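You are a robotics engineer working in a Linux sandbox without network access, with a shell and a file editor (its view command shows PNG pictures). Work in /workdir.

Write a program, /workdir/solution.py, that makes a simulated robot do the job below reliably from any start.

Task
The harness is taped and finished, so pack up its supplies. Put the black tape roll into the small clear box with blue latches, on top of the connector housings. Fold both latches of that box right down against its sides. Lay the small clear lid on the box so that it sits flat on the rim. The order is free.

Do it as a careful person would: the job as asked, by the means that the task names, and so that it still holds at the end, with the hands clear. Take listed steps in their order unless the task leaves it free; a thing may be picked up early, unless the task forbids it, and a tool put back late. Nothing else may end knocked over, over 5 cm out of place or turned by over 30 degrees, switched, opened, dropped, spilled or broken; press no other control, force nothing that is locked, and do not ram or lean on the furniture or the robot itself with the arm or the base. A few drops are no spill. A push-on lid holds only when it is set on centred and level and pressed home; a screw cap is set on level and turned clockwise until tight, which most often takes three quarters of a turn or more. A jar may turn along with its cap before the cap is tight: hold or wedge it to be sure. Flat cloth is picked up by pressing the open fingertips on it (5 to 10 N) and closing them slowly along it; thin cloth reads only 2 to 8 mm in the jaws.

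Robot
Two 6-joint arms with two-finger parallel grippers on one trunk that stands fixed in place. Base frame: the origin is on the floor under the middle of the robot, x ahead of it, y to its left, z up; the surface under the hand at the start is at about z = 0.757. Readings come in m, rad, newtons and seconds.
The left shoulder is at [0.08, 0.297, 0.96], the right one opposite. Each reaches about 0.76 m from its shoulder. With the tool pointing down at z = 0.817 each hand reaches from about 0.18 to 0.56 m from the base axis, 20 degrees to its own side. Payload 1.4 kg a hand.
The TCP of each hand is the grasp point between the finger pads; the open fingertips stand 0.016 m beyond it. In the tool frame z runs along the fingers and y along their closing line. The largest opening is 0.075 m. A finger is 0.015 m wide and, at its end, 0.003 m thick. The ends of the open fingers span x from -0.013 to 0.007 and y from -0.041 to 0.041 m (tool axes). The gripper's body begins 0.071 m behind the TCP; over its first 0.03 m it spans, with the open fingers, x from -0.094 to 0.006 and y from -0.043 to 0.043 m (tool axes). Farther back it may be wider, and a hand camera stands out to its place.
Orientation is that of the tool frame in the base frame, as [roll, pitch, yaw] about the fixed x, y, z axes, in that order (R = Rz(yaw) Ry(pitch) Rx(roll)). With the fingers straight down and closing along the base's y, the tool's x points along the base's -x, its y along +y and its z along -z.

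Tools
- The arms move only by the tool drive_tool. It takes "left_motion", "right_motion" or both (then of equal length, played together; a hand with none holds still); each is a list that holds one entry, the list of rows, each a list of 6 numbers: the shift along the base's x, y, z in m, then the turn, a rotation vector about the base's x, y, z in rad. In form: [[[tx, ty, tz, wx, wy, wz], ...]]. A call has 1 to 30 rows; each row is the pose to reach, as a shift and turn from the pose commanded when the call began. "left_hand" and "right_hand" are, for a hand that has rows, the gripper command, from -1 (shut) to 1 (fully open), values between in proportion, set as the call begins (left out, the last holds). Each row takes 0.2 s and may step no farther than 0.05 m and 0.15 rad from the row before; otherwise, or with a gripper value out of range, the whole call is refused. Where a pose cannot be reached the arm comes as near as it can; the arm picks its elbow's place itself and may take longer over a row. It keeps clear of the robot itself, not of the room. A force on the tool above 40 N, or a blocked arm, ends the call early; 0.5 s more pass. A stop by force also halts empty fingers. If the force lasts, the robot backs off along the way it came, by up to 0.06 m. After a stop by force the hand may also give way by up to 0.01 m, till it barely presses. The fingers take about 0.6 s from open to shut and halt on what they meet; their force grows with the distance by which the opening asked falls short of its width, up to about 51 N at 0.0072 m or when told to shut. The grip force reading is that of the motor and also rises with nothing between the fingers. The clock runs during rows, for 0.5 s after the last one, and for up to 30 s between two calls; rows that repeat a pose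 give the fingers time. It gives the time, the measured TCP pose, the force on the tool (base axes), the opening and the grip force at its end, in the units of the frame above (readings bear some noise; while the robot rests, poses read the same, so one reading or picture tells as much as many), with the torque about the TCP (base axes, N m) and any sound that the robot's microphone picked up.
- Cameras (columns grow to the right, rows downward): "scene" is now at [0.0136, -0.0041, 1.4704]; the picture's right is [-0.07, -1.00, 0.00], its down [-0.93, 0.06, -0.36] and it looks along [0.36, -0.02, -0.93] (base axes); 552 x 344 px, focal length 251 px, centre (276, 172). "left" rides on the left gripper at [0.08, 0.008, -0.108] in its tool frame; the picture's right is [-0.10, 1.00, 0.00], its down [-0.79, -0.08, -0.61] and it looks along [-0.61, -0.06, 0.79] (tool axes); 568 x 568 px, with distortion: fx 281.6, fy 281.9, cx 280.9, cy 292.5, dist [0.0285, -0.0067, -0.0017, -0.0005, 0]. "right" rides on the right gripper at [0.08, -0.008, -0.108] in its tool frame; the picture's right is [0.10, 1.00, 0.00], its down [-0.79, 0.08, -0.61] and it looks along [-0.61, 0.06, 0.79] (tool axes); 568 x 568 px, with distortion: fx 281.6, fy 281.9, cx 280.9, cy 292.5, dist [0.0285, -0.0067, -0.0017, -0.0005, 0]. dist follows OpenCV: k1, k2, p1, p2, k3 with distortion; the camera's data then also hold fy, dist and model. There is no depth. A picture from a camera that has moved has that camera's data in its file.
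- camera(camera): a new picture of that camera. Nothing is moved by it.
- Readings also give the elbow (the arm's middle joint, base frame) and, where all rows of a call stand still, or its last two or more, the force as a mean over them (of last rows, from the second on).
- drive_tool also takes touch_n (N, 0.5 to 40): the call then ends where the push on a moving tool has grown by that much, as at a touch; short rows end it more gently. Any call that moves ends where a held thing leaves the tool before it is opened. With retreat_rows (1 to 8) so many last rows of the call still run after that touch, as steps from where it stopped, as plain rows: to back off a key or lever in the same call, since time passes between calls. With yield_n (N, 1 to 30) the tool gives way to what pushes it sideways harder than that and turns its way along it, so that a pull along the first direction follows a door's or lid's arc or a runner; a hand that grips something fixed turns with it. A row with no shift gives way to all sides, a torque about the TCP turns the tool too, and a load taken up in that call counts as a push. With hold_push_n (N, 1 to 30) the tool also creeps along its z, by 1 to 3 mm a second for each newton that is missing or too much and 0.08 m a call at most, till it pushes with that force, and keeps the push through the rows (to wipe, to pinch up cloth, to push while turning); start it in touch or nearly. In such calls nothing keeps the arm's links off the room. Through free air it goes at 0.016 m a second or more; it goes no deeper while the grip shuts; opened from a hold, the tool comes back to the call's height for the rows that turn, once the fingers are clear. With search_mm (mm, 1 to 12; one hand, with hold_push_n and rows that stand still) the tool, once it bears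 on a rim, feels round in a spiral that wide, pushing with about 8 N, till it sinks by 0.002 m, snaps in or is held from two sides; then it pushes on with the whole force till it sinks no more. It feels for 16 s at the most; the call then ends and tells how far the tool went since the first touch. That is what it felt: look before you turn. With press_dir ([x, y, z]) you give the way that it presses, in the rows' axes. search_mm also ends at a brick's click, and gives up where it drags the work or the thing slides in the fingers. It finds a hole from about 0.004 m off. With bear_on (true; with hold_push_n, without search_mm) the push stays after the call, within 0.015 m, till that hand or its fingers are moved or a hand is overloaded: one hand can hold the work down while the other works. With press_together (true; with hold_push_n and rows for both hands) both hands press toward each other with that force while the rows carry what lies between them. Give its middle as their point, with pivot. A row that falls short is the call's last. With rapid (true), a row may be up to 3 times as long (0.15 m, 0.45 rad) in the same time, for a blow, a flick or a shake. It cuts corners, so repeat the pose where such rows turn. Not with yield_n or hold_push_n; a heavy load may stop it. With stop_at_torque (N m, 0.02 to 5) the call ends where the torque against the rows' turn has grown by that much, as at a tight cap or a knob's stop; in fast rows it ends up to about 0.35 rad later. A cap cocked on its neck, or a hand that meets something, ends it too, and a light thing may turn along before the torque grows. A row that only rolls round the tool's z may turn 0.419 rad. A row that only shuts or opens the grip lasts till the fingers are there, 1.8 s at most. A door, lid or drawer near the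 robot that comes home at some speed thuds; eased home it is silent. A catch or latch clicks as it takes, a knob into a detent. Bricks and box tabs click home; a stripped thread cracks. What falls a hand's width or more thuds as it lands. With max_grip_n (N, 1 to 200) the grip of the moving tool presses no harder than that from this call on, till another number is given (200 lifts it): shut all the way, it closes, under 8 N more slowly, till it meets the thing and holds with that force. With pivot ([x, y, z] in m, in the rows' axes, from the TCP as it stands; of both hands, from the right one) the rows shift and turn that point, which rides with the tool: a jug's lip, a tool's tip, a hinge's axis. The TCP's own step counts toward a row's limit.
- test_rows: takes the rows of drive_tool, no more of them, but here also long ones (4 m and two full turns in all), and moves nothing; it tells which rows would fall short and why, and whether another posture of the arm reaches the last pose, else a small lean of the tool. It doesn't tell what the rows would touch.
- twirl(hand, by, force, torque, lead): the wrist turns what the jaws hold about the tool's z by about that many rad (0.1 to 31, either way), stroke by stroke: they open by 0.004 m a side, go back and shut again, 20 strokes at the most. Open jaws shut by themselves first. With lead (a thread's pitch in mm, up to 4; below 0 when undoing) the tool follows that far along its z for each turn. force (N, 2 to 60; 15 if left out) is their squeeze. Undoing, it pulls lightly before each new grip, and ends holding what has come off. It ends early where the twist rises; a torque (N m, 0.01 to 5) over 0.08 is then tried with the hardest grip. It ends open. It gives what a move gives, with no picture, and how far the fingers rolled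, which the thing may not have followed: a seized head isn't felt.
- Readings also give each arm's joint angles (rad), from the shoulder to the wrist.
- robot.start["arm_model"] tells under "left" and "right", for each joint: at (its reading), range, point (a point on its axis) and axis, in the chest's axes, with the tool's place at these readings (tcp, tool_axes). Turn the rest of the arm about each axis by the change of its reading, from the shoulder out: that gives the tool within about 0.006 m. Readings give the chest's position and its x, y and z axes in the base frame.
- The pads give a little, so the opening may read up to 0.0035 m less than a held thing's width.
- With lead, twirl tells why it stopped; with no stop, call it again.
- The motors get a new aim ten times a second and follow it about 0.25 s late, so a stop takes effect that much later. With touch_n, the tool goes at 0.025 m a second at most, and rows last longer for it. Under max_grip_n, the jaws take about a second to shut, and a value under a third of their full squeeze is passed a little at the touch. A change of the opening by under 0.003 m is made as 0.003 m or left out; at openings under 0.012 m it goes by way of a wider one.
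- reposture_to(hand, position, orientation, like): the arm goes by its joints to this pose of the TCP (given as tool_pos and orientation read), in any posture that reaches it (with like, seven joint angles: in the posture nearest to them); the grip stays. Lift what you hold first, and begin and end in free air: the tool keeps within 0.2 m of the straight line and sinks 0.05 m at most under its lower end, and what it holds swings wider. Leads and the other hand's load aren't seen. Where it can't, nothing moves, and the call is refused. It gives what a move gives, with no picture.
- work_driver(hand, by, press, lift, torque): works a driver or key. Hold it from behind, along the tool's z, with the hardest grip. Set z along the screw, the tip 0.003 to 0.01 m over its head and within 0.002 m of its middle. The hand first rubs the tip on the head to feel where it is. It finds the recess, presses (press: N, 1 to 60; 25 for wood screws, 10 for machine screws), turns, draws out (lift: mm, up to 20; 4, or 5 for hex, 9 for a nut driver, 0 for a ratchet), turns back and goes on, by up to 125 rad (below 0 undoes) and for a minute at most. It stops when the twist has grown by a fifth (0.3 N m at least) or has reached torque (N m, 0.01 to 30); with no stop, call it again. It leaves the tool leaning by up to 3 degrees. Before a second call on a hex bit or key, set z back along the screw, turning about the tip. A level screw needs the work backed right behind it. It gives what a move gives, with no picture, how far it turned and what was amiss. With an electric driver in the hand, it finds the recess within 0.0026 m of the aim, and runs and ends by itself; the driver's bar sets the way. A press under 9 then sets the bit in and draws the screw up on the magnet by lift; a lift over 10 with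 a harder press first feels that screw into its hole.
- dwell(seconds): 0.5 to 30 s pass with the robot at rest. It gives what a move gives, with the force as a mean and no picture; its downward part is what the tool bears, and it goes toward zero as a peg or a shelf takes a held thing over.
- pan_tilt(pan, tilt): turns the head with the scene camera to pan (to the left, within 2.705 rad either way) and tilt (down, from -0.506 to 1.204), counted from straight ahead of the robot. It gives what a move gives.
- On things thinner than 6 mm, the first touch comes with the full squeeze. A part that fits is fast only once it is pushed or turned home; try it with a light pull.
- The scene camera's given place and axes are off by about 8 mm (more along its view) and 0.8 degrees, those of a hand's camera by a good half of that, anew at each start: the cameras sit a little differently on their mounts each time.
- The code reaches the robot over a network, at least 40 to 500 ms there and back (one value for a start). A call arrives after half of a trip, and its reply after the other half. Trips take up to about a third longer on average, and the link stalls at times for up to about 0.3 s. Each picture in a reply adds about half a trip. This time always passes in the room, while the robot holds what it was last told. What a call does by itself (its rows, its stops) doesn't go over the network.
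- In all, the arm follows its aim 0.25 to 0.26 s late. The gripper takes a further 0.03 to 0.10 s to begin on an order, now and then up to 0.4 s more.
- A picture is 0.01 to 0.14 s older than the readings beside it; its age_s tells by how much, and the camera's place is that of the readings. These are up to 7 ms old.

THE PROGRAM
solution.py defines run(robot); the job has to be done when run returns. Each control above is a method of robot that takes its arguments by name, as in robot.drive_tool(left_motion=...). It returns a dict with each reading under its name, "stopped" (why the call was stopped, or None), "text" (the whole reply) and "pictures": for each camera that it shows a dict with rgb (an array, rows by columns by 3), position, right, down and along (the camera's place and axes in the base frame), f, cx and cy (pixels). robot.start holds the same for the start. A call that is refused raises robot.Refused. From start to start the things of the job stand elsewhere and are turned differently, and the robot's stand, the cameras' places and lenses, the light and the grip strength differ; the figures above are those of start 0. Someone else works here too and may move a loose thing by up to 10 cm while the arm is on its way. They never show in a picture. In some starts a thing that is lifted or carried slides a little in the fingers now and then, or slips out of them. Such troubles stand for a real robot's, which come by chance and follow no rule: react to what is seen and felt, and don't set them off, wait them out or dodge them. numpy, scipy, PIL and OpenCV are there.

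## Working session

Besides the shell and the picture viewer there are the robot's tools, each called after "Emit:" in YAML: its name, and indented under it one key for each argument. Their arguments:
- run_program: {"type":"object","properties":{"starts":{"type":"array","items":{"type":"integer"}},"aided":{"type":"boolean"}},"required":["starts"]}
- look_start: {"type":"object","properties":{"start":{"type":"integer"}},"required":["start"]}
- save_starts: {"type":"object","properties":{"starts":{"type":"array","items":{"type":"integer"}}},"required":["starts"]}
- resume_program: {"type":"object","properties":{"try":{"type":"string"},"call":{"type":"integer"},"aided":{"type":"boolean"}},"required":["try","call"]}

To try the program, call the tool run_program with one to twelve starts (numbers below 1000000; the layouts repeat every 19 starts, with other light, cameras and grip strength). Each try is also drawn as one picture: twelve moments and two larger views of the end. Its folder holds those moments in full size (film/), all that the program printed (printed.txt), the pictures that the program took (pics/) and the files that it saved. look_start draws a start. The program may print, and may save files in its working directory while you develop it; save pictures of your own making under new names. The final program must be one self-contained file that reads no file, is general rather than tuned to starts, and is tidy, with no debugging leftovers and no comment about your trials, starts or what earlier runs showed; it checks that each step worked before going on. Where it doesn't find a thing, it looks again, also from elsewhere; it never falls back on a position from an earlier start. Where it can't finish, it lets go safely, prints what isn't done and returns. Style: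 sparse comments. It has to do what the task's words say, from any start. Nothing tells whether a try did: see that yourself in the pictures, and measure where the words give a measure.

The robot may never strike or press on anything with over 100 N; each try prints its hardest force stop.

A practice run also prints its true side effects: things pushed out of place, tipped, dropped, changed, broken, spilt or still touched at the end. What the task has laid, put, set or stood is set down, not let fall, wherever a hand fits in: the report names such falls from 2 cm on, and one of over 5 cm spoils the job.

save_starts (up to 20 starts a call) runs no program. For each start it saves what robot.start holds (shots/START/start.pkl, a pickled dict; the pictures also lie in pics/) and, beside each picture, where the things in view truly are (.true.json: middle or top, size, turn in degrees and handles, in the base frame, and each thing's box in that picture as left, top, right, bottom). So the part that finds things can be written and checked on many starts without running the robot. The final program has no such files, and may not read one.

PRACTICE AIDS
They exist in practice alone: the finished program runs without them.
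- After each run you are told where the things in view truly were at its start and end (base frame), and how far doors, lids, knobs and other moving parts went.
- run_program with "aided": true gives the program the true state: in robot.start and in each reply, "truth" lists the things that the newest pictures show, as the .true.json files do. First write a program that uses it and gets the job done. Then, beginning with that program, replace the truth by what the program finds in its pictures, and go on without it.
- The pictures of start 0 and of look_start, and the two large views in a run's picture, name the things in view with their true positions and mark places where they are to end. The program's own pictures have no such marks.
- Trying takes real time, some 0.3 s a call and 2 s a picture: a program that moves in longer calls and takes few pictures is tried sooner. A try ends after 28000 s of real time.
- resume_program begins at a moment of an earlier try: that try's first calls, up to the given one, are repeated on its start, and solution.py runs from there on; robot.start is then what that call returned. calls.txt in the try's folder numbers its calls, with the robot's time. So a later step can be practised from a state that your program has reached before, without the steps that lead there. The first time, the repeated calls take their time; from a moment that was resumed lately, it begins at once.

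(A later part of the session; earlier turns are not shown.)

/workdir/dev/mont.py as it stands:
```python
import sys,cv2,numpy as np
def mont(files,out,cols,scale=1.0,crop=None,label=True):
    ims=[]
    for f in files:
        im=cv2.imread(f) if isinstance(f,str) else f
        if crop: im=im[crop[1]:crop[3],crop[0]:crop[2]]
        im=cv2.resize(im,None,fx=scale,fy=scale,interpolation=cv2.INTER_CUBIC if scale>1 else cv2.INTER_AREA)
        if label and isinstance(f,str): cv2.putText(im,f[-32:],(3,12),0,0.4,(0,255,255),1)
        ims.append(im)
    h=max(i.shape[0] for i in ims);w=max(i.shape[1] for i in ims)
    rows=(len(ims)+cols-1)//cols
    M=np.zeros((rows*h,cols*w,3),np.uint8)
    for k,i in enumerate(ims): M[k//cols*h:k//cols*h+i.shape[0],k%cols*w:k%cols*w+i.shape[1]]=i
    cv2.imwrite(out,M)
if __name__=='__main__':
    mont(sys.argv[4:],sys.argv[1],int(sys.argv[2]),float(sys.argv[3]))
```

View /workdir/dev/a.png

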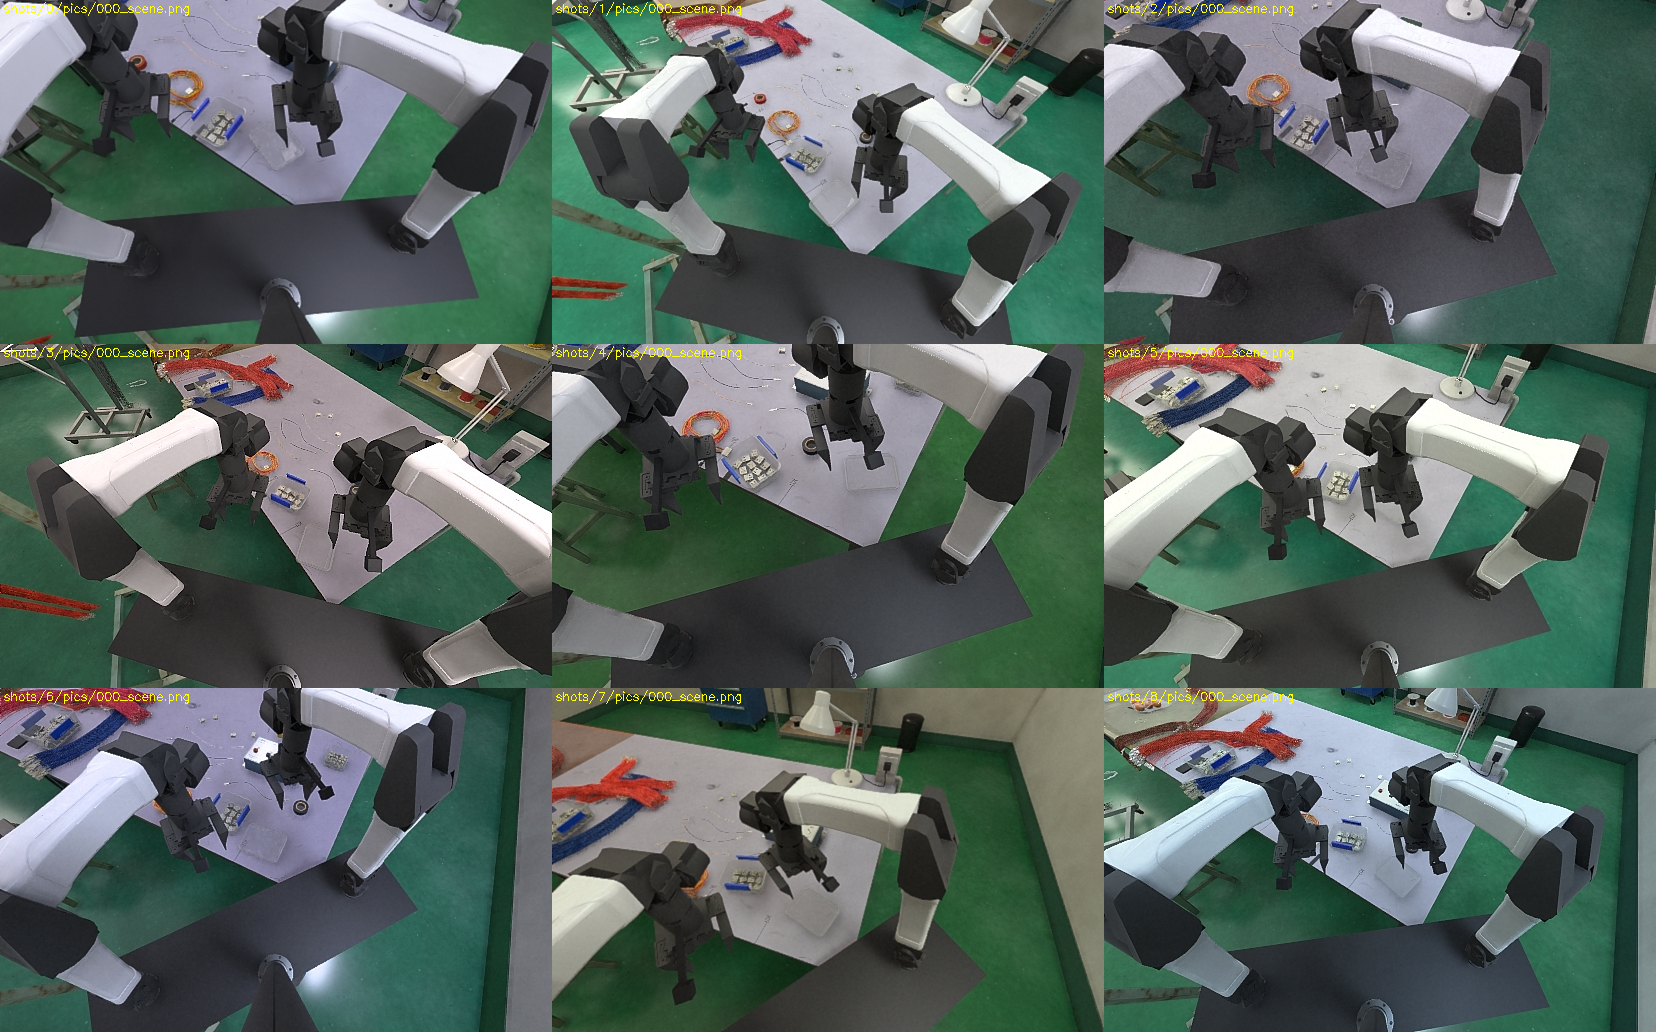

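View /workdir/dev/b.png

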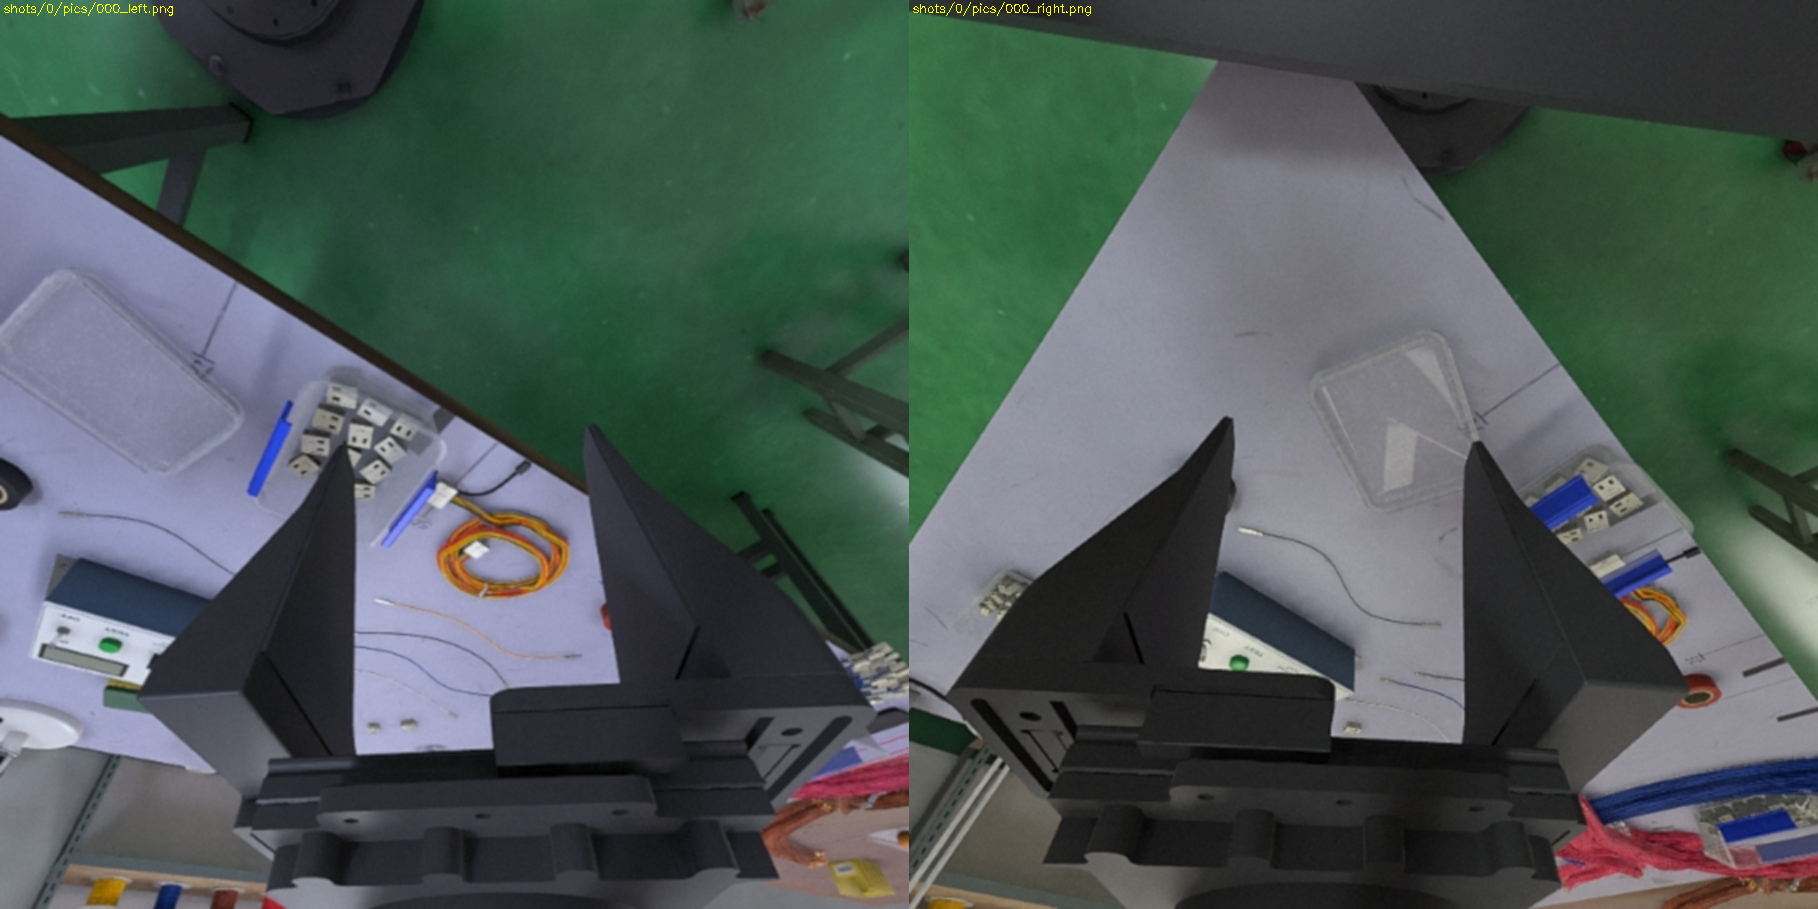

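```bash
cd /workdir; cat > dev/z.py <<'E'
import json,cv2,numpy as np,sys
sys.path.insert(0,'dev')
from mont import mont
for name,out in [('small box lid','dev/a.png'),('small parts box','dev/b.png')]:
    ims=[]
    for s in range(19):
        for c in ['left','right']:
            for t in json.load(open(f'shots/{s}/pics/000_{c}.true.json'))['things']:
                if t['name']==name and 'box' in t:
                    b=t['box']; 
                    if min(b)<0 or max(b)>568: continue
                    im=cv2.imread(f'shots/{s}/pics/000_{c}.png')
                    cx,cy=(b[0]+b[2])//2,(b[1]+b[3])//2
                    im=cv2.copyMakeBorder(im,100,100,100,100,0)
                    cr=im[cy+20:cy+180,cx+20:cx+180]
                    cr=cv2.resize(cr,None,fx=2.5,fy=2.5,interpolation=cv2.INTER_CUBIC)
                    cv2.putText(cr,f'{s}{c}',(3,12),0,0.5,(0,255,255),1)
                    ims.append(cr)
    mont(ims[:16],out,4)
E
python3 dev/z.py
```

```text
(no output)
```

View /workdir/dev/a.png

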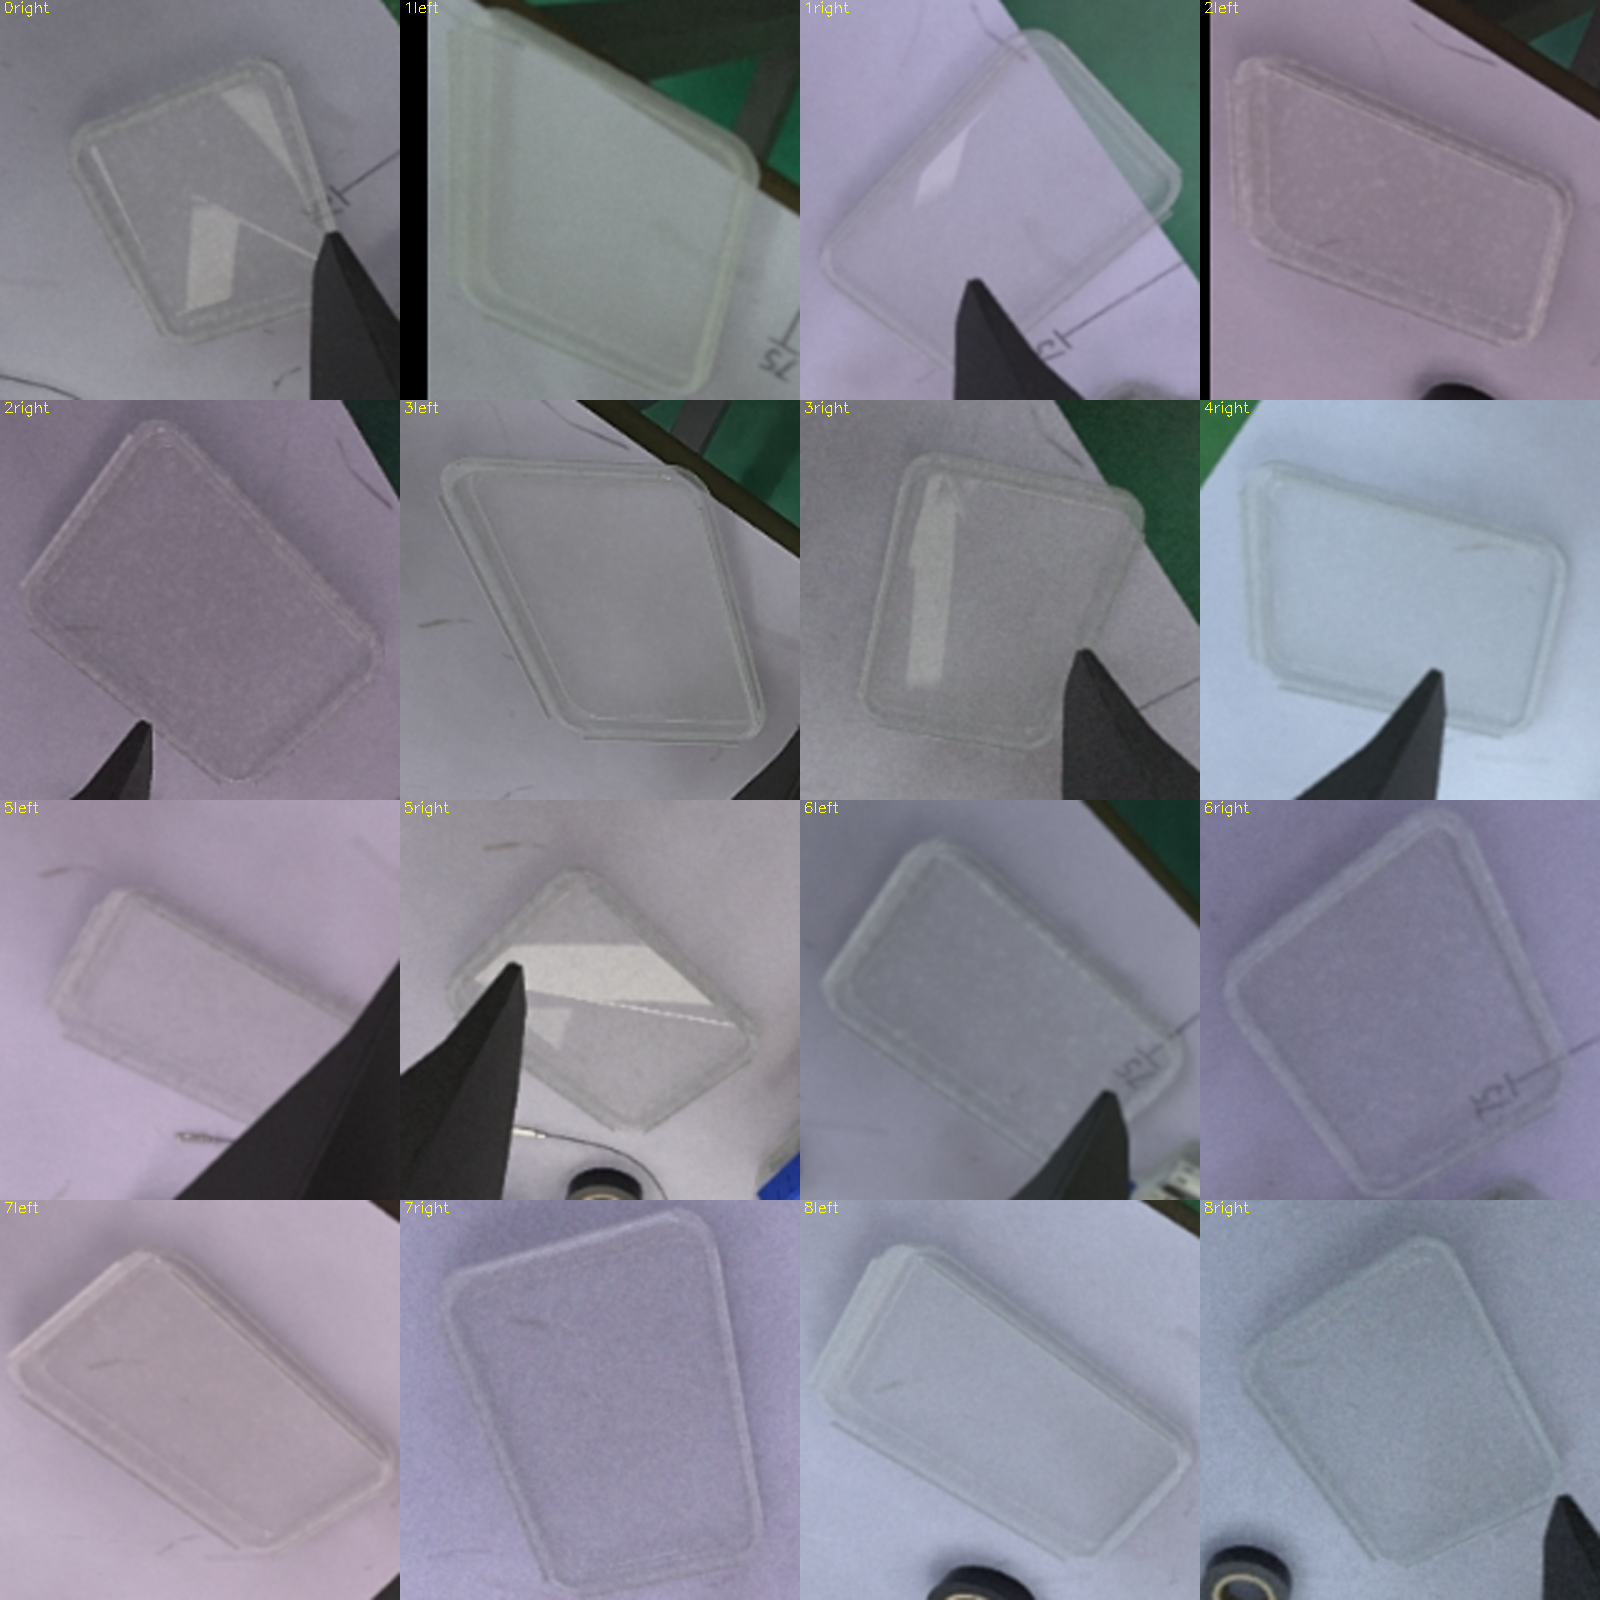

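View /workdir/dev/b.png

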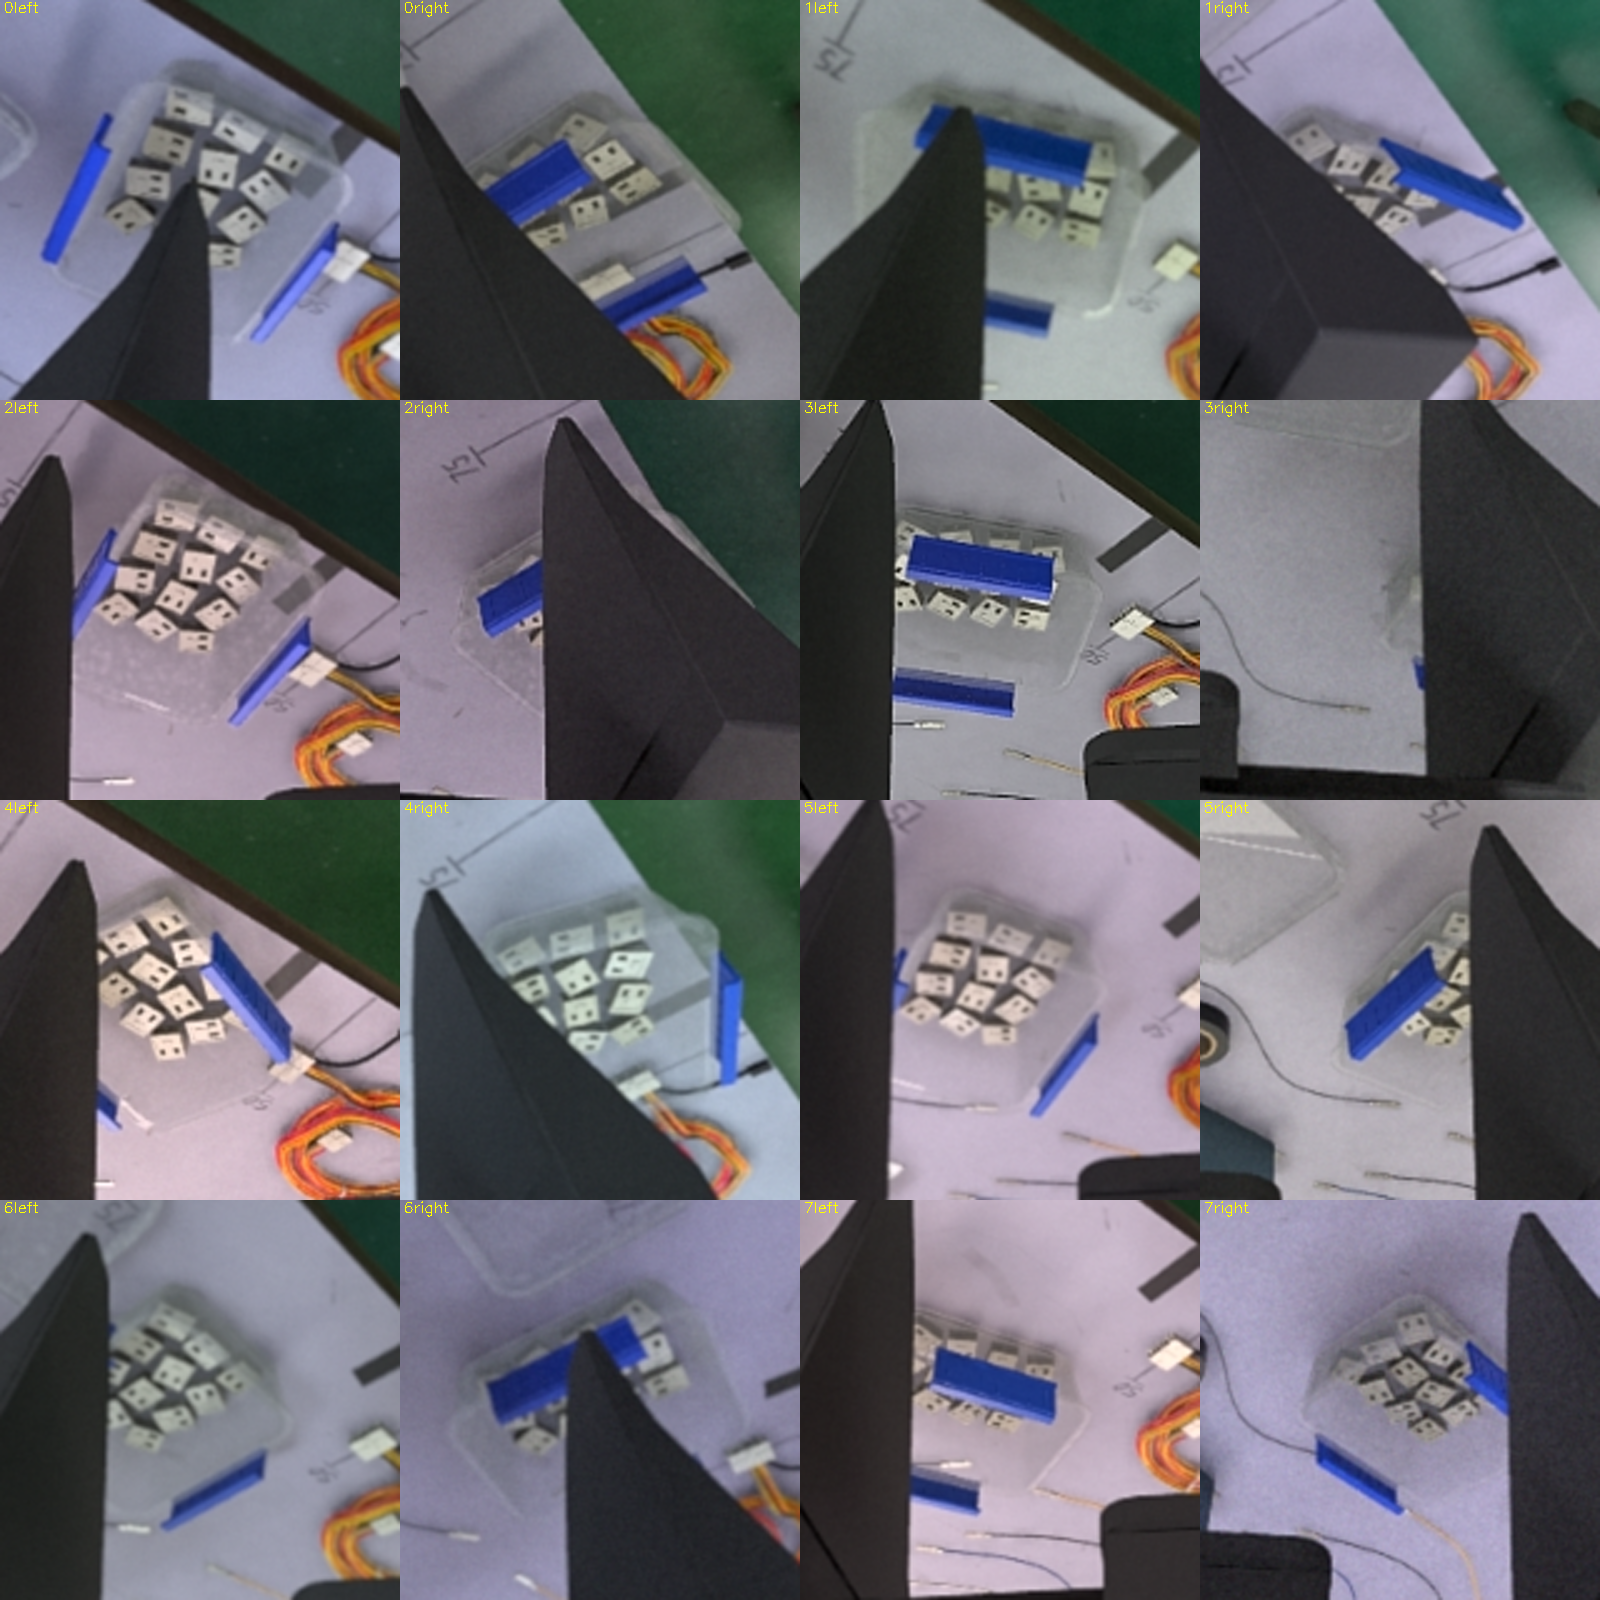

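```bash
cd /workdir; cat > dev/kin0.py <<'E'
import pickle,numpy as np
from scipy.spatial.transform import Rotation as Rot
np.set_printoptions(precision=4,suppress=True,linewidth=150)
for s in [0,7]:
  d=pickle.load(open(f'shots/{s}/start.pkl','rb'))
  for h in ['left','right']:
    m=d['arm_model'][h]
    P=np.array(m['point']);A=np.array(m['axis']);at=np.array(m['at'])
    tcp=np.array(m['tcp']);T=np.array(m['tool_axes']).T
    # undo to zero config
    P=P.copy();A=A.copy()
    for i in range(6,-1,-1):
        if i==2: continue
        R=Rot.from_rotvec(-at[i]*A[i]/np.linalg.norm(A[i])).as_matrix()
        for j in range(i+1,7):
            P[j]=P[i]+R@(P[j]-P[i]);A[j]=R@A[j]
        tcp=P[i]+R@(tcp-P[i]);T=R@T
    print(s,h);print(np.c_[P,A]);print(tcp);print(T)
E
python3 dev/kin0.py
```

```text
0 left
[[ 0.06    0.3    -0.0409  0.      0.     -1.    ]
 [ 0.08    0.2999  0.      0.0001  1.      0.    ]
 [ 0.08    0.2999  0.      0.      0.      0.    ]
 [ 0.08    0.3     0.264   0.0001  1.     -0.    ]
 [ 0.0199  0.3     0.509   0.0001  1.     -0.    ]
 [-0.0196  0.3     0.583  -1.      0.0001  0.    ]
 [ 0.0199  0.2647  0.583   0.0001  1.     -0.    ]]
[0.0639 0.1337 0.583 ]
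[[ 1.      0.0001 -0.0001]
 [-0.0001  0.     -1.    ]
 [-0.0002  1.      0.    ]]
0 right
[[ 0.06   -0.3    -0.0409  0.      0.      1.    ]
 [ 0.08   -0.3     0.     -0.      1.      0.    ]
 [ 0.08   -0.3     0.      0.      0.      0.    ]
 [ 0.08   -0.3     0.264  -0.      1.      0.    ]
 [ 0.0201 -0.3     0.5091 -0.      1.      0.    ]
 [-0.0195 -0.3     0.5831  1.      0.      0.0001]
 [ 0.0201 -0.2647  0.5831  0.      1.     -0.    ]]
[ 0.0641 -0.1338  0.583 ]
[[ 1.      0.0001  0.    ]
 [-0.     -0.      1.    ]
 [ 0.0001 -1.     -0.    ]]
7 left
[[ 0.06    0.3    -0.0409  0.      0.     -1.    ]
 [ 0.08    0.3    -0.      0.      1.      0.    ]
 [ 0.08    0.3    -0.      0.      0.      0.    ]
 [ 0.08    0.2999  0.264   0.      1.      0.    ]
 [ 0.02    0.3     0.509   0.      1.     -0.    ]
 [-0.0195  0.3     0.583  -1.      0.0001  0.    ]
 [ 0.02    0.2647  0.583   0.      1.      0.0001]]
[0.064  0.1336 0.583 ]
[[ 1.     -0.0001 -0.    ]
 [-0.0001 -0.0001 -1.    ]
 [ 0.      1.     -0.0001]]
7 right
[[ 0.06   -0.3    -0.0409  0.      0.      1.    ]
 [ 0.08   -0.3     0.     -0.      1.      0.    ]
 [ 0.08   -0.3     0.      0.      0.      0.    ]
 [ 0.08   -0.3     0.264  -0.      1.     -0.    ]
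 [ 0.02   -0.3     0.5091 -0.      1.      0.    ]
 [-0.0194 -0.3     0.5831  1.      0.     -0.0001]
 [ 0.0201 -0.2647  0.5831 -0.0001  1.     -0.    ]]
[ 0.064  -0.1338  0.5831]
[[ 1.     -0.0001 -0.0001]
 [ 0.     -0.0001  1.    ]
 [-0.0001 -1.     -0.    ]]
```

```bash
cd /workdir; cat > dev/base0.py <<'E'
import numpy as np, cv2, pickle, time
from scipy.spatial.transform import Rotation as Rot
np.set_printoptions(precision=4,suppress=True,linewidth=150)
def rv(v): return Rot.from_rotvec(v).as_matrix()
def rlog(R): return Rot.from_matrix(R).as_rotvec()
def unit(v): v=np.asarray(v,float); return v/np.linalg.norm(v)
DOWN=np.diag([-1.,1,-1])
def tool(yaw,pitch=0,roll=0):
    # yaw: heading of the hand; pitch: fingers lean forward along heading; roll about fingers
    return rv([0,0,yaw])@rv([0,-pitch,0])@DOWN@rv([0,0,roll])
class Kin:
    def __init__(s,m,chest):
        k=[0,1,3,4,5,6]
        s.at=np.array(m['at'])[k]; s.P=np.array(m['point'])[k]+chest; s.A=np.array([unit(m['axis'][i]) for i in k])
        s.lo,s.hi=np.array(m['range'])[k].T
        s.tcp=np.array(m['tcp'])+chest; U,_,V=np.linalg.svd(np.array(m['tool_axes']).T); s.T=U@V
    def fk(s,q):
        R=np.eye(3);t=np.zeros(3);Ps=[];As=[]
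        for i in range(6):
            p=R@s.P[i]+t;a=R@s.A[i];Ps.append(p);As.append(a)
            Q=cv2.Rodrigues(a*(q[i]-s.at[i]))[0];R=Q@R;t=Q@(t-p)+p
        return R@s.tcp+t,R@s.T,np.array(Ps),np.array(As)
    def ik(s,p,R,q):
        q=np.array(q,float)
        for it in range(60):
            p0,R0,P,A=s.fk(q)
            e=np.r_[p-p0,0.2*cv2.Rodrigues(R@R0.T)[0].ravel()]
            n=np.linalg.norm(e)
            if n<2e-4:break
            J=np.r_[np.cross(A,p0-P).T,0.2*A.T]
            dq=np.linalg.solve(J.T@J+1e-4*np.eye(6),J.T@e)
            q=np.clip(q+dq*min(1,0.4/np.abs(dq).max()),s.lo,s.hi)
        return q,n
class Bot:
    def __init__(s,robot):
        s.r=robot; s.last=robot.start; s.log=[]
        s.truth={}
        s.take(robot.start)
    def take(s,d):
        s.last={**s.last,**d}
        for t in d.get('truth',[]) if isinstance(d.get('truth',[]),list) else d['truth'].get('things',[]):
            s.truth[t['name']]=t
        return d
    def pose(s,h):
        return np.array(s.last[h+'_tool_pos']),Rot.from_euler('xyz',s.last[h+'_orientation']).as_matrix()
    def go(s,h,p=None,R=None,step=0.04,rstep=0.14,hold=0,**kw):
        p0,R0=s.pose(h)
        dp=np.zeros(3) if p is None else np.array(p)-p0
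        dw=np.zeros(3) if R is None else rlog(R@R0.T)
        return s.by(h,dp,dw,step,rstep,hold,**kw)
    def by(s,h,dp=(0,0,0),dw=(0,0,0),step=0.04,rstep=0.14,hold=0,grip=None,**kw):
        dp=np.array(dp,float);dw=np.array(dw,float)
        n=int(max(1,np.ceil(np.linalg.norm(dp)/step),np.ceil(np.linalg.norm(dw)/rstep)))
        n=min(n,30-hold)
        rows=[list(np.r_[dp,dw]*min(1,(i+1)/n)) for i in range(n+hold)]
        a={h+'_motion':[rows]}
        if grip is not None:a[h+'_hand']=grip
        return s.take(s.r.drive_tool(**a,**kw))
    def pic(s,c):
        return s.take(s.r.camera(camera=c))['pictures'][c]
    def show(s,h,tag=''):
        d=s.last
        print(tag,'t',d['time'],d[h+'_tool_pos'],d[h+'_orientation'],'F',d[h+'_force'],'M',d[h+'_moment'],'w',d[h+'_width'],d[h+'_grasp_force'],'stop',d.get('stopped'))
E
cat > dev/e1.py <<'E'
def run(robot):
    b=Bot(robot)
    print(robot.start.get('truth'))
    print([m for m in dir(robot) if not m.startswith('_')])
    lid=np.array(b.truth['small box lid']['centre']); box=np.array(b.truth['small parts box']['centre'])
    d=b.go('left',[0.25,0.35,1.0],tool(0)); print(d['text']); print(d.keys(), d['pictures'].keys())
    for p,R in [(lid+[-0.03,0,0.10],tool(0)),(lid+[-0.04,0,0.05],tool(0)),(lid+[-0.07,-0.03,0.03],tool(0.5,0.2)),(lid+[-0.05,-0.08,0.03],tool(0.5,0.6)),(lid+[-0.0,-0.12,0.025],tool(1.0,0.9))]:
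        d=b.go('right',p,R); b.show('right',str(p))
        b.pic('right')
    b.go('right',[0.3,-0.3,1.0],tool(0))
    for p,R in [(box+[-0.03,0,0.12],tool(0)),(box+[-0.09,0.06,0.06],tool(-0.63,0.0)),(box+[-0.10,0.08,0.02],tool(-0.63,0.3)),(box+[-0.1,0.11,0.02],tool(-0.63,0.7))]:
        d=b.go('left',p,R); b.show('left',str(p))
        b.pic('left')
    b.pic('scene')
E
cat dev/base0.py dev/e1.py > solution.py
```

```text
(no output)
```

Emit:
run_program:
  starts: [0]
  aided: true

```text
start 0: the program ran to its end; ended at 24 s after 21 calls; force stops 0; side effects: none; picture: runs/002_start0/film.png
truly, at the start (base frame, m): left latch of the small parts box middle [0.498, 0.196, 0.821], turned to 180.0 degrees (shut 0.0, open 180.0); right latch of the small parts box middle [0.424, 0.094, 0.821], turned to 180.0 degrees (shut 0.0, open 180.0); insulating tape middle [0.48, -0.212, 0.766], turned 19.0 degrees; small parts box middle [0.461, 0.145, 0.785], turned -126.0 degrees; small box lid middle [0.388, -0.03, 0.767], turned 120.0 degrees; small box rim top [0.461, 0.145, 0.812], turned -126.0 degrees; connector housing middle [0.423, 0.172, 0.766], turned 141.0 degrees; connector housing middle [0.406, 0.147, 0.766], turned 162.0 degrees; connector housing middle [0.441, 0.197, 0.766], turned -125.0 degrees; connector housing middle [0.448, 0.154, 0.766], turned -107.0 degrees; connector housing middle [0.43, 0.13, 0.766], turned -27.0 degrees; connector housing middle [0.466, 0.179, 0.766], turned 123.0 degrees; connector housing middle [0.473, 0.136, 0.766], turned -126.0 degrees; connector housing middle [0.455, 0.112, 0.766], turned -17.0 degrees; connector housing middle [0.491, 0.161, 0.766], turned 32.0 degrees; small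 black harness plug middle [0.504, 0.304, 0.76], turned 137.0 degrees
truly, at the end (base frame, m): left latch of the small parts box middle [0.498, 0.196, 0.821], turned to 180.0 degrees (shut 0.0, open 180.0); right latch of the small parts box middle [0.424, 0.094, 0.821], turned to 180.0 degrees (shut 0.0, open 180.0); insulating tape middle [0.48, -0.212, 0.766], turned 19.0 degrees; small parts box middle [0.461, 0.145, 0.785], turned -126.0 degrees; small box lid middle [0.433, -0.082, 0.767], turned 142.0 degrees; small box rim top [0.461, 0.145, 0.812], turned -126.0 degrees; connector housing middle [0.441, 0.197, 0.766], turned -125.0 degrees; connector housing middle [0.423, 0.172, 0.766], turned 141.0 degrees; connector housing middle [0.406, 0.147, 0.766], turned 162.0 degrees; connector housing middle [0.466, 0.179, 0.766], turned 123.0 degrees; connector housing middle [0.448, 0.154, 0.766], turned -107.0 degrees; connector housing middle [0.43, 0.13, 0.766], turned -27.0 degrees; small black harness plug middle [0.504, 0.304, 0.76], turned 137.0 degrees; connector housing middle [0.491, 0.161, 0.766], turned 32.0 degrees; connector housing middle [0.473, 0.136, 0.766], turned -126.0 degrees; connector housing middle [0.455, 0.112, 0.766], turned -17.0 degrees
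truly, parts that move: left latch of the small parts box turns from 0 (shut) to 180 (open) degrees: 180 at the start, 180 to 180 on the way, 180 at the end; right latch of the small parts box turns from 0 (shut) to 180 (open) degrees: 180 at the start, 180 to 180 on the way, 180 at the end; tester power switch turns from -22 (shut) to 22 (open) degrees: -22 at the start, -22 to -22 on the way, -22 at the end; test button slides from 0 (shut) to 4 (open) mm: -0 at the start, -0 to -0 on the way, -0 at the end
]
time: 1.3
left_tool_pos: [0.2525, 0.3511, 0.9991]
left_orientation: [-3.138, -0.002, -3.138]
left_force: [3.0, -0.7, 1.0]
left_moment: [0.06, -0.02, 0.07]
left_width: 0.075
left_grasp_force: 0.1
left_joint angles: [-0.216, -0.11, 0.0, 1.854, 1.401, 1.567, -0.213]
left_elbow: [0.0509, 0.2979, 1.2219]
right_tool_pos: [0.2628, -0.0755, 1.0034]
right_orientation: [3.141, 0.004, -3.138]
right_force: [-1.0, 0.2, 0.2]
right_moment: [-0.02, 0.01, 0.01]
right_width: 0.075
right_grasp_force: 0.2
right_joint angles: [0.74, 0.237, 0.0, 1.464, 1.436, 1.574, 0.737]
right_elbow: [0.121, -0.245, 1.2171]
left joints allow a turn about the tool's z of: [1.92, -2.443]
chest position: [-0.0, -0.0, 0.96]
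chest axes: [[1.0, 0.0, 0.0], [0.0, 1.0, 0.0], [0.0, 0.0, 1.0]]
head pan, tilt: [-0.068, 1.201]
dict_keys(['stopped', 'text', 'time', 'left_tool_pos', 'left_orientation', 'left_force', 'left_moment', 'left_width', 'left_grasp_force', 'left_joint angles', 'left_elbow', 'right_tool_pos', 'right_orientation', 'right_force', 'right_moment', 'right_width', 'right_grasp_force', 'right_joint angles', 'right_elbow', "left joints allow a turn about the tool's z of", 'chest position', 'chest axes', 'head pan, tilt', 'truth', 'pictures']) dict_keys([])
[ 0.358 -0.03   0.867] t 3.1 [0.3564, -0.0284, 0.8709] [3.141, 0.005, -3.14] F [-7.0, -4.8, -1.6] M [-0.06, 0.03, -0.07] w 0.075 0.0 stop None
[ 0.348 -0.03   0.817] t 4.8 [0.3512, -0.0296, 0.8197] [3.135, 0.011, -3.138] F [3.3, 1.0, 1.4] M [-0.06, 0.01, 0.01] w 0.075 0.1 stop None
[ 0.318 -0.06   0.797] t 6.9 [0.3203, -0.0558, 0.7966] [3.137, 0.199, -2.664] F [3.9, 2.6, 3.1] M [-0.17, 0.04, -0.04] w 0.075 0.1 stop None
[ 0.338 -0.11   0.797] t 8.8 [0.3417, -0.1032, 0.7981] [3.128, 0.621, -2.637] F [2.6, 2.6, 1.7] M [0.06, 0.1, -0.06] w 0.075 0.0 stop None
[ 0.388 -0.15   0.792] t 10.9 [0.3789, -0.1639, 0.7855] [-3.107, 0.859, -2.129] F [-4.1, 0.7, 1.2] M [0.01, -0.05, -0.05] w 0.075 0.1 stop None
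[0.431 0.145 0.905] t 16.7 [0.429, 0.1429, 0.9092] [-3.136, 0.006, 3.14] F [-7.7, 3.9, -2.1] M [-0.05, -0.03, -0.04] w 0.075 0.0 stop None
[0.371 0.205 0.845] t 19.0 [0.3697, 0.2051, 0.8395] [3.141, -0.009, 2.515] F [6.4, -3.4, -1.8] M [0.03, 0.1, 0.08] w 0.075 0.1 stop None
[0.361 0.225 0.805] t 20.9 [0.3604, 0.2289, 0.8064] [3.127, 0.297, 2.504] F [4.5, -1.9, -1.9] M [0.04, 0.07, 0.1] w 0.075 0.2 stop None
[0.361 0.255 0.805] t 22.8 [0.3607, 0.2535, 0.8048] [-3.133, 0.697, 2.519] F [2.8, -0.2, -1.6] M [0.03, 0.14, 0.07] w 0.075 0.0 stop None
```

```bash
cd /workdir; ls runs/002_start0 runs/002_start0/*/; cat runs/002_start0/calls.txt; head -c 1500 runs/002_start0/printed.txt;  python3 dev/mont.py dev/a.png 3 1 runs/002_start0/pics/0{0[1-9],1*,2*}_*.png
```

```text
runs/002_start0:
calls.txt
film
film.png
pics
printed.txt
solution.py

runs/002_start0/film/:
00_0s.png
01_5s.png
02_5s.png
03_11s.png
04_11s.png
05_17s.png
06_17s.png
07_23s.png
08_23s.png
09_24s.png
10_24s.png
11_24s.png

runs/002_start0/pics/:
000_left.json
000_left.png
000_right.json
000_right.png
000_scene.json
000_scene.png
003_right.json
003_right.png
005_right.json
005_right.png
008_right.json
008_right.png
010_right.json
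010_right.png
013_right.json
013_right.png
017_left.json
017_left.png
019_left.json
019_left.png
021_left.json
021_left.png
024_left.json
024_left.png
025_scene.json
025_scene.png
1 1.3 s drive_tool
2 3.1 s drive_tool
3 3.4 s camera
4 4.8 s drive_tool
5 5.2 s camera
6 6.9 s drive_tool
7 7.2 s camera
8 8.8 s drive_tool
9 9.2 s camera
10 10.9 s drive_tool
11 11.3 s camera
12 14.2 s drive_tool
13 16.7 s drive_tool
14 17.0 s camera
15 19.0 s drive_tool
16 19.3 s camera
17 20.9 s drive_tool
18 21.2 s camera
19 22.8 s drive_tool
20 23.1 s camera
21 23.6 s camera
[{'name': 'left latch of the small parts box', 'centre': [0.498, 0.196, 0.821], 'moves': 'turns', 'axis': [0.81, -0.59, 0.0], 'pivot': [0.498, 0.197, 0.806], 'now': 180.0, 'shut_open': [0.0, 180.0]}, {'name': 'right latch of the small parts box', 'centre': [0.424, 0.094, 0.821], 'moves': 'turns', 'axis': [-0.81, 0.59, 0.0], 'pivot': [0.423, 0.093, 0.806], 'now': 180.0, 'shut_open': [0.0, 180.0]}, {'name': 'insulating tape', 'centre': [0.48, -0.212, 0.766], 'size': [0.059, 0.059, 0.018], 'yaw': 19.0, 'tilt': 0, 'foot_top_z': [0.757, 0.775]}, {'name': 'small parts box', 'centre': [0.461, 0.145, 0.785], 'size': [0.115, 0.15, 0.055], 'yaw': -126.0, 'tilt': 0, 'foot_top_z': [0.757, 0.812]}, {'name': 'small box lid', 'centre': [0.388, -0.03, 0.767], 'size': [0.121, 0.156, 0.02], 'yaw': 120.0, 'tilt': 0, 'foot_top_z': [0.757, 0.777]}, {'name': 'small box rim', 'top': [0.461, 0.145, 0.812], 'size': [0.114, 0.15], 'yaw': -126.0}, {'name': 'connector housing', 'centre': [0.423, 0.172, 0.766], 'size': [0.02, 0.01, 0.024], 'yaw': 141.0, 'tilt': 90, 'foot_top_z': [0.761, 0.771]}, {'name': 'connector housing', 'centre': [0.406, 0.147, 0.766], 'size': [0.02, 0.01, 0.024], 'yaw': 162.0, 'tilt': 90, 'foot_top_z': [0.761, 0.771]}, {'name':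 'connector housing', 'centre': [0.441, 0.197, 0.766], 'size': [0.02, 0.01, 0.024], 'yaw': -125.0, 'tilt': 90, 'foot_top_z': [0.761, 0.771]}, {'name': 'connector housing', 'centre': [0.448, 0.154, 0.766], 'size': [0.02, 0.01, 0.024], 'yaw': -107.0, 'tilt': 90
```

View /workdir/runs/002_start0/film.png

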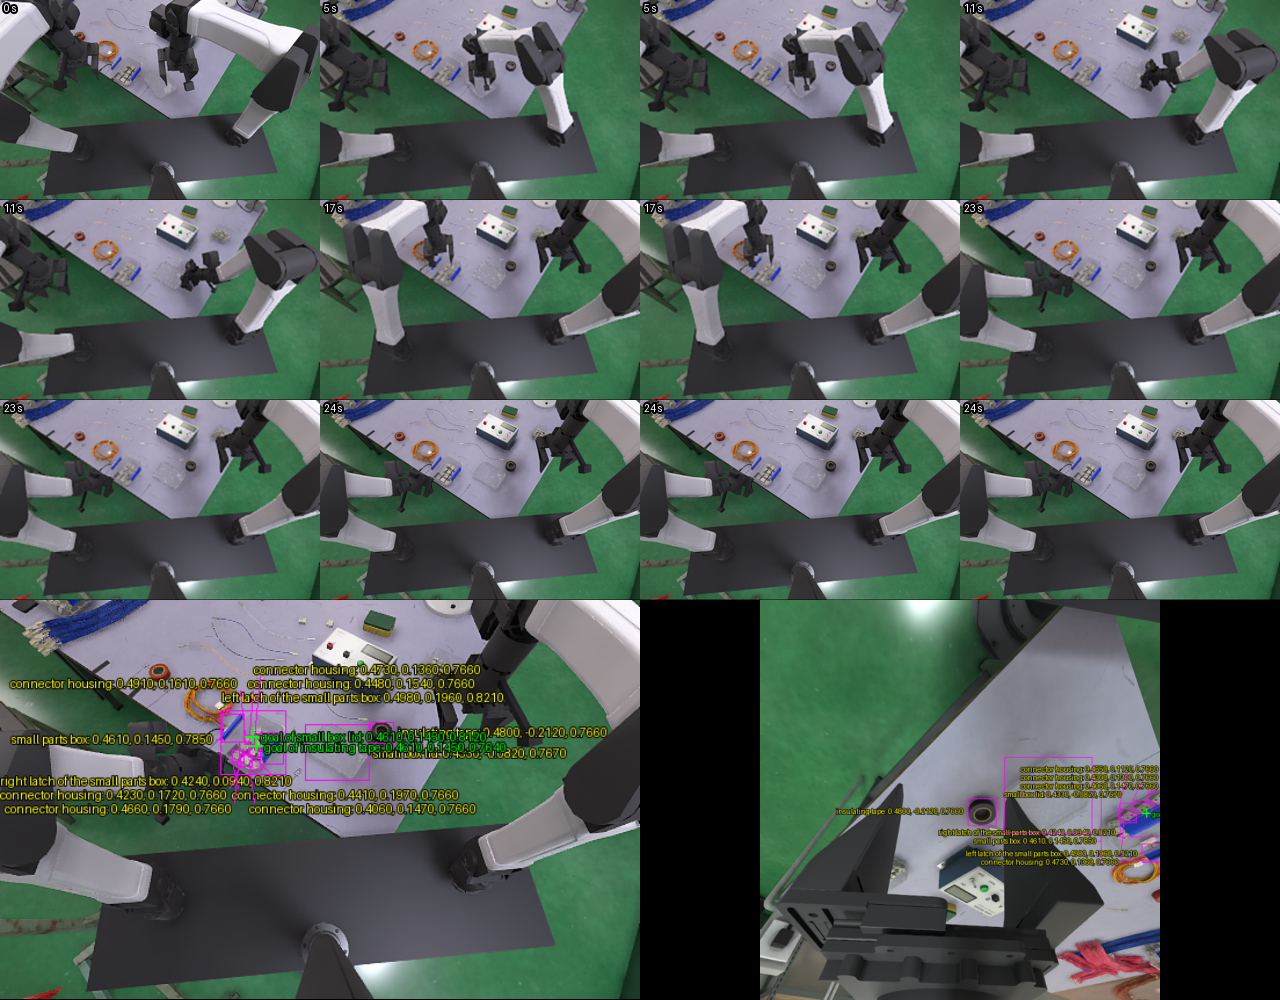

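```bash
cd /workdir; P=runs/002_start0/pics; python3 dev/mont.py dev/a.png 3 1.1 $P/{003,005,008,010,013}_right.png $P/{017,019,021,024}_left.png
```

```text
(no output)
```

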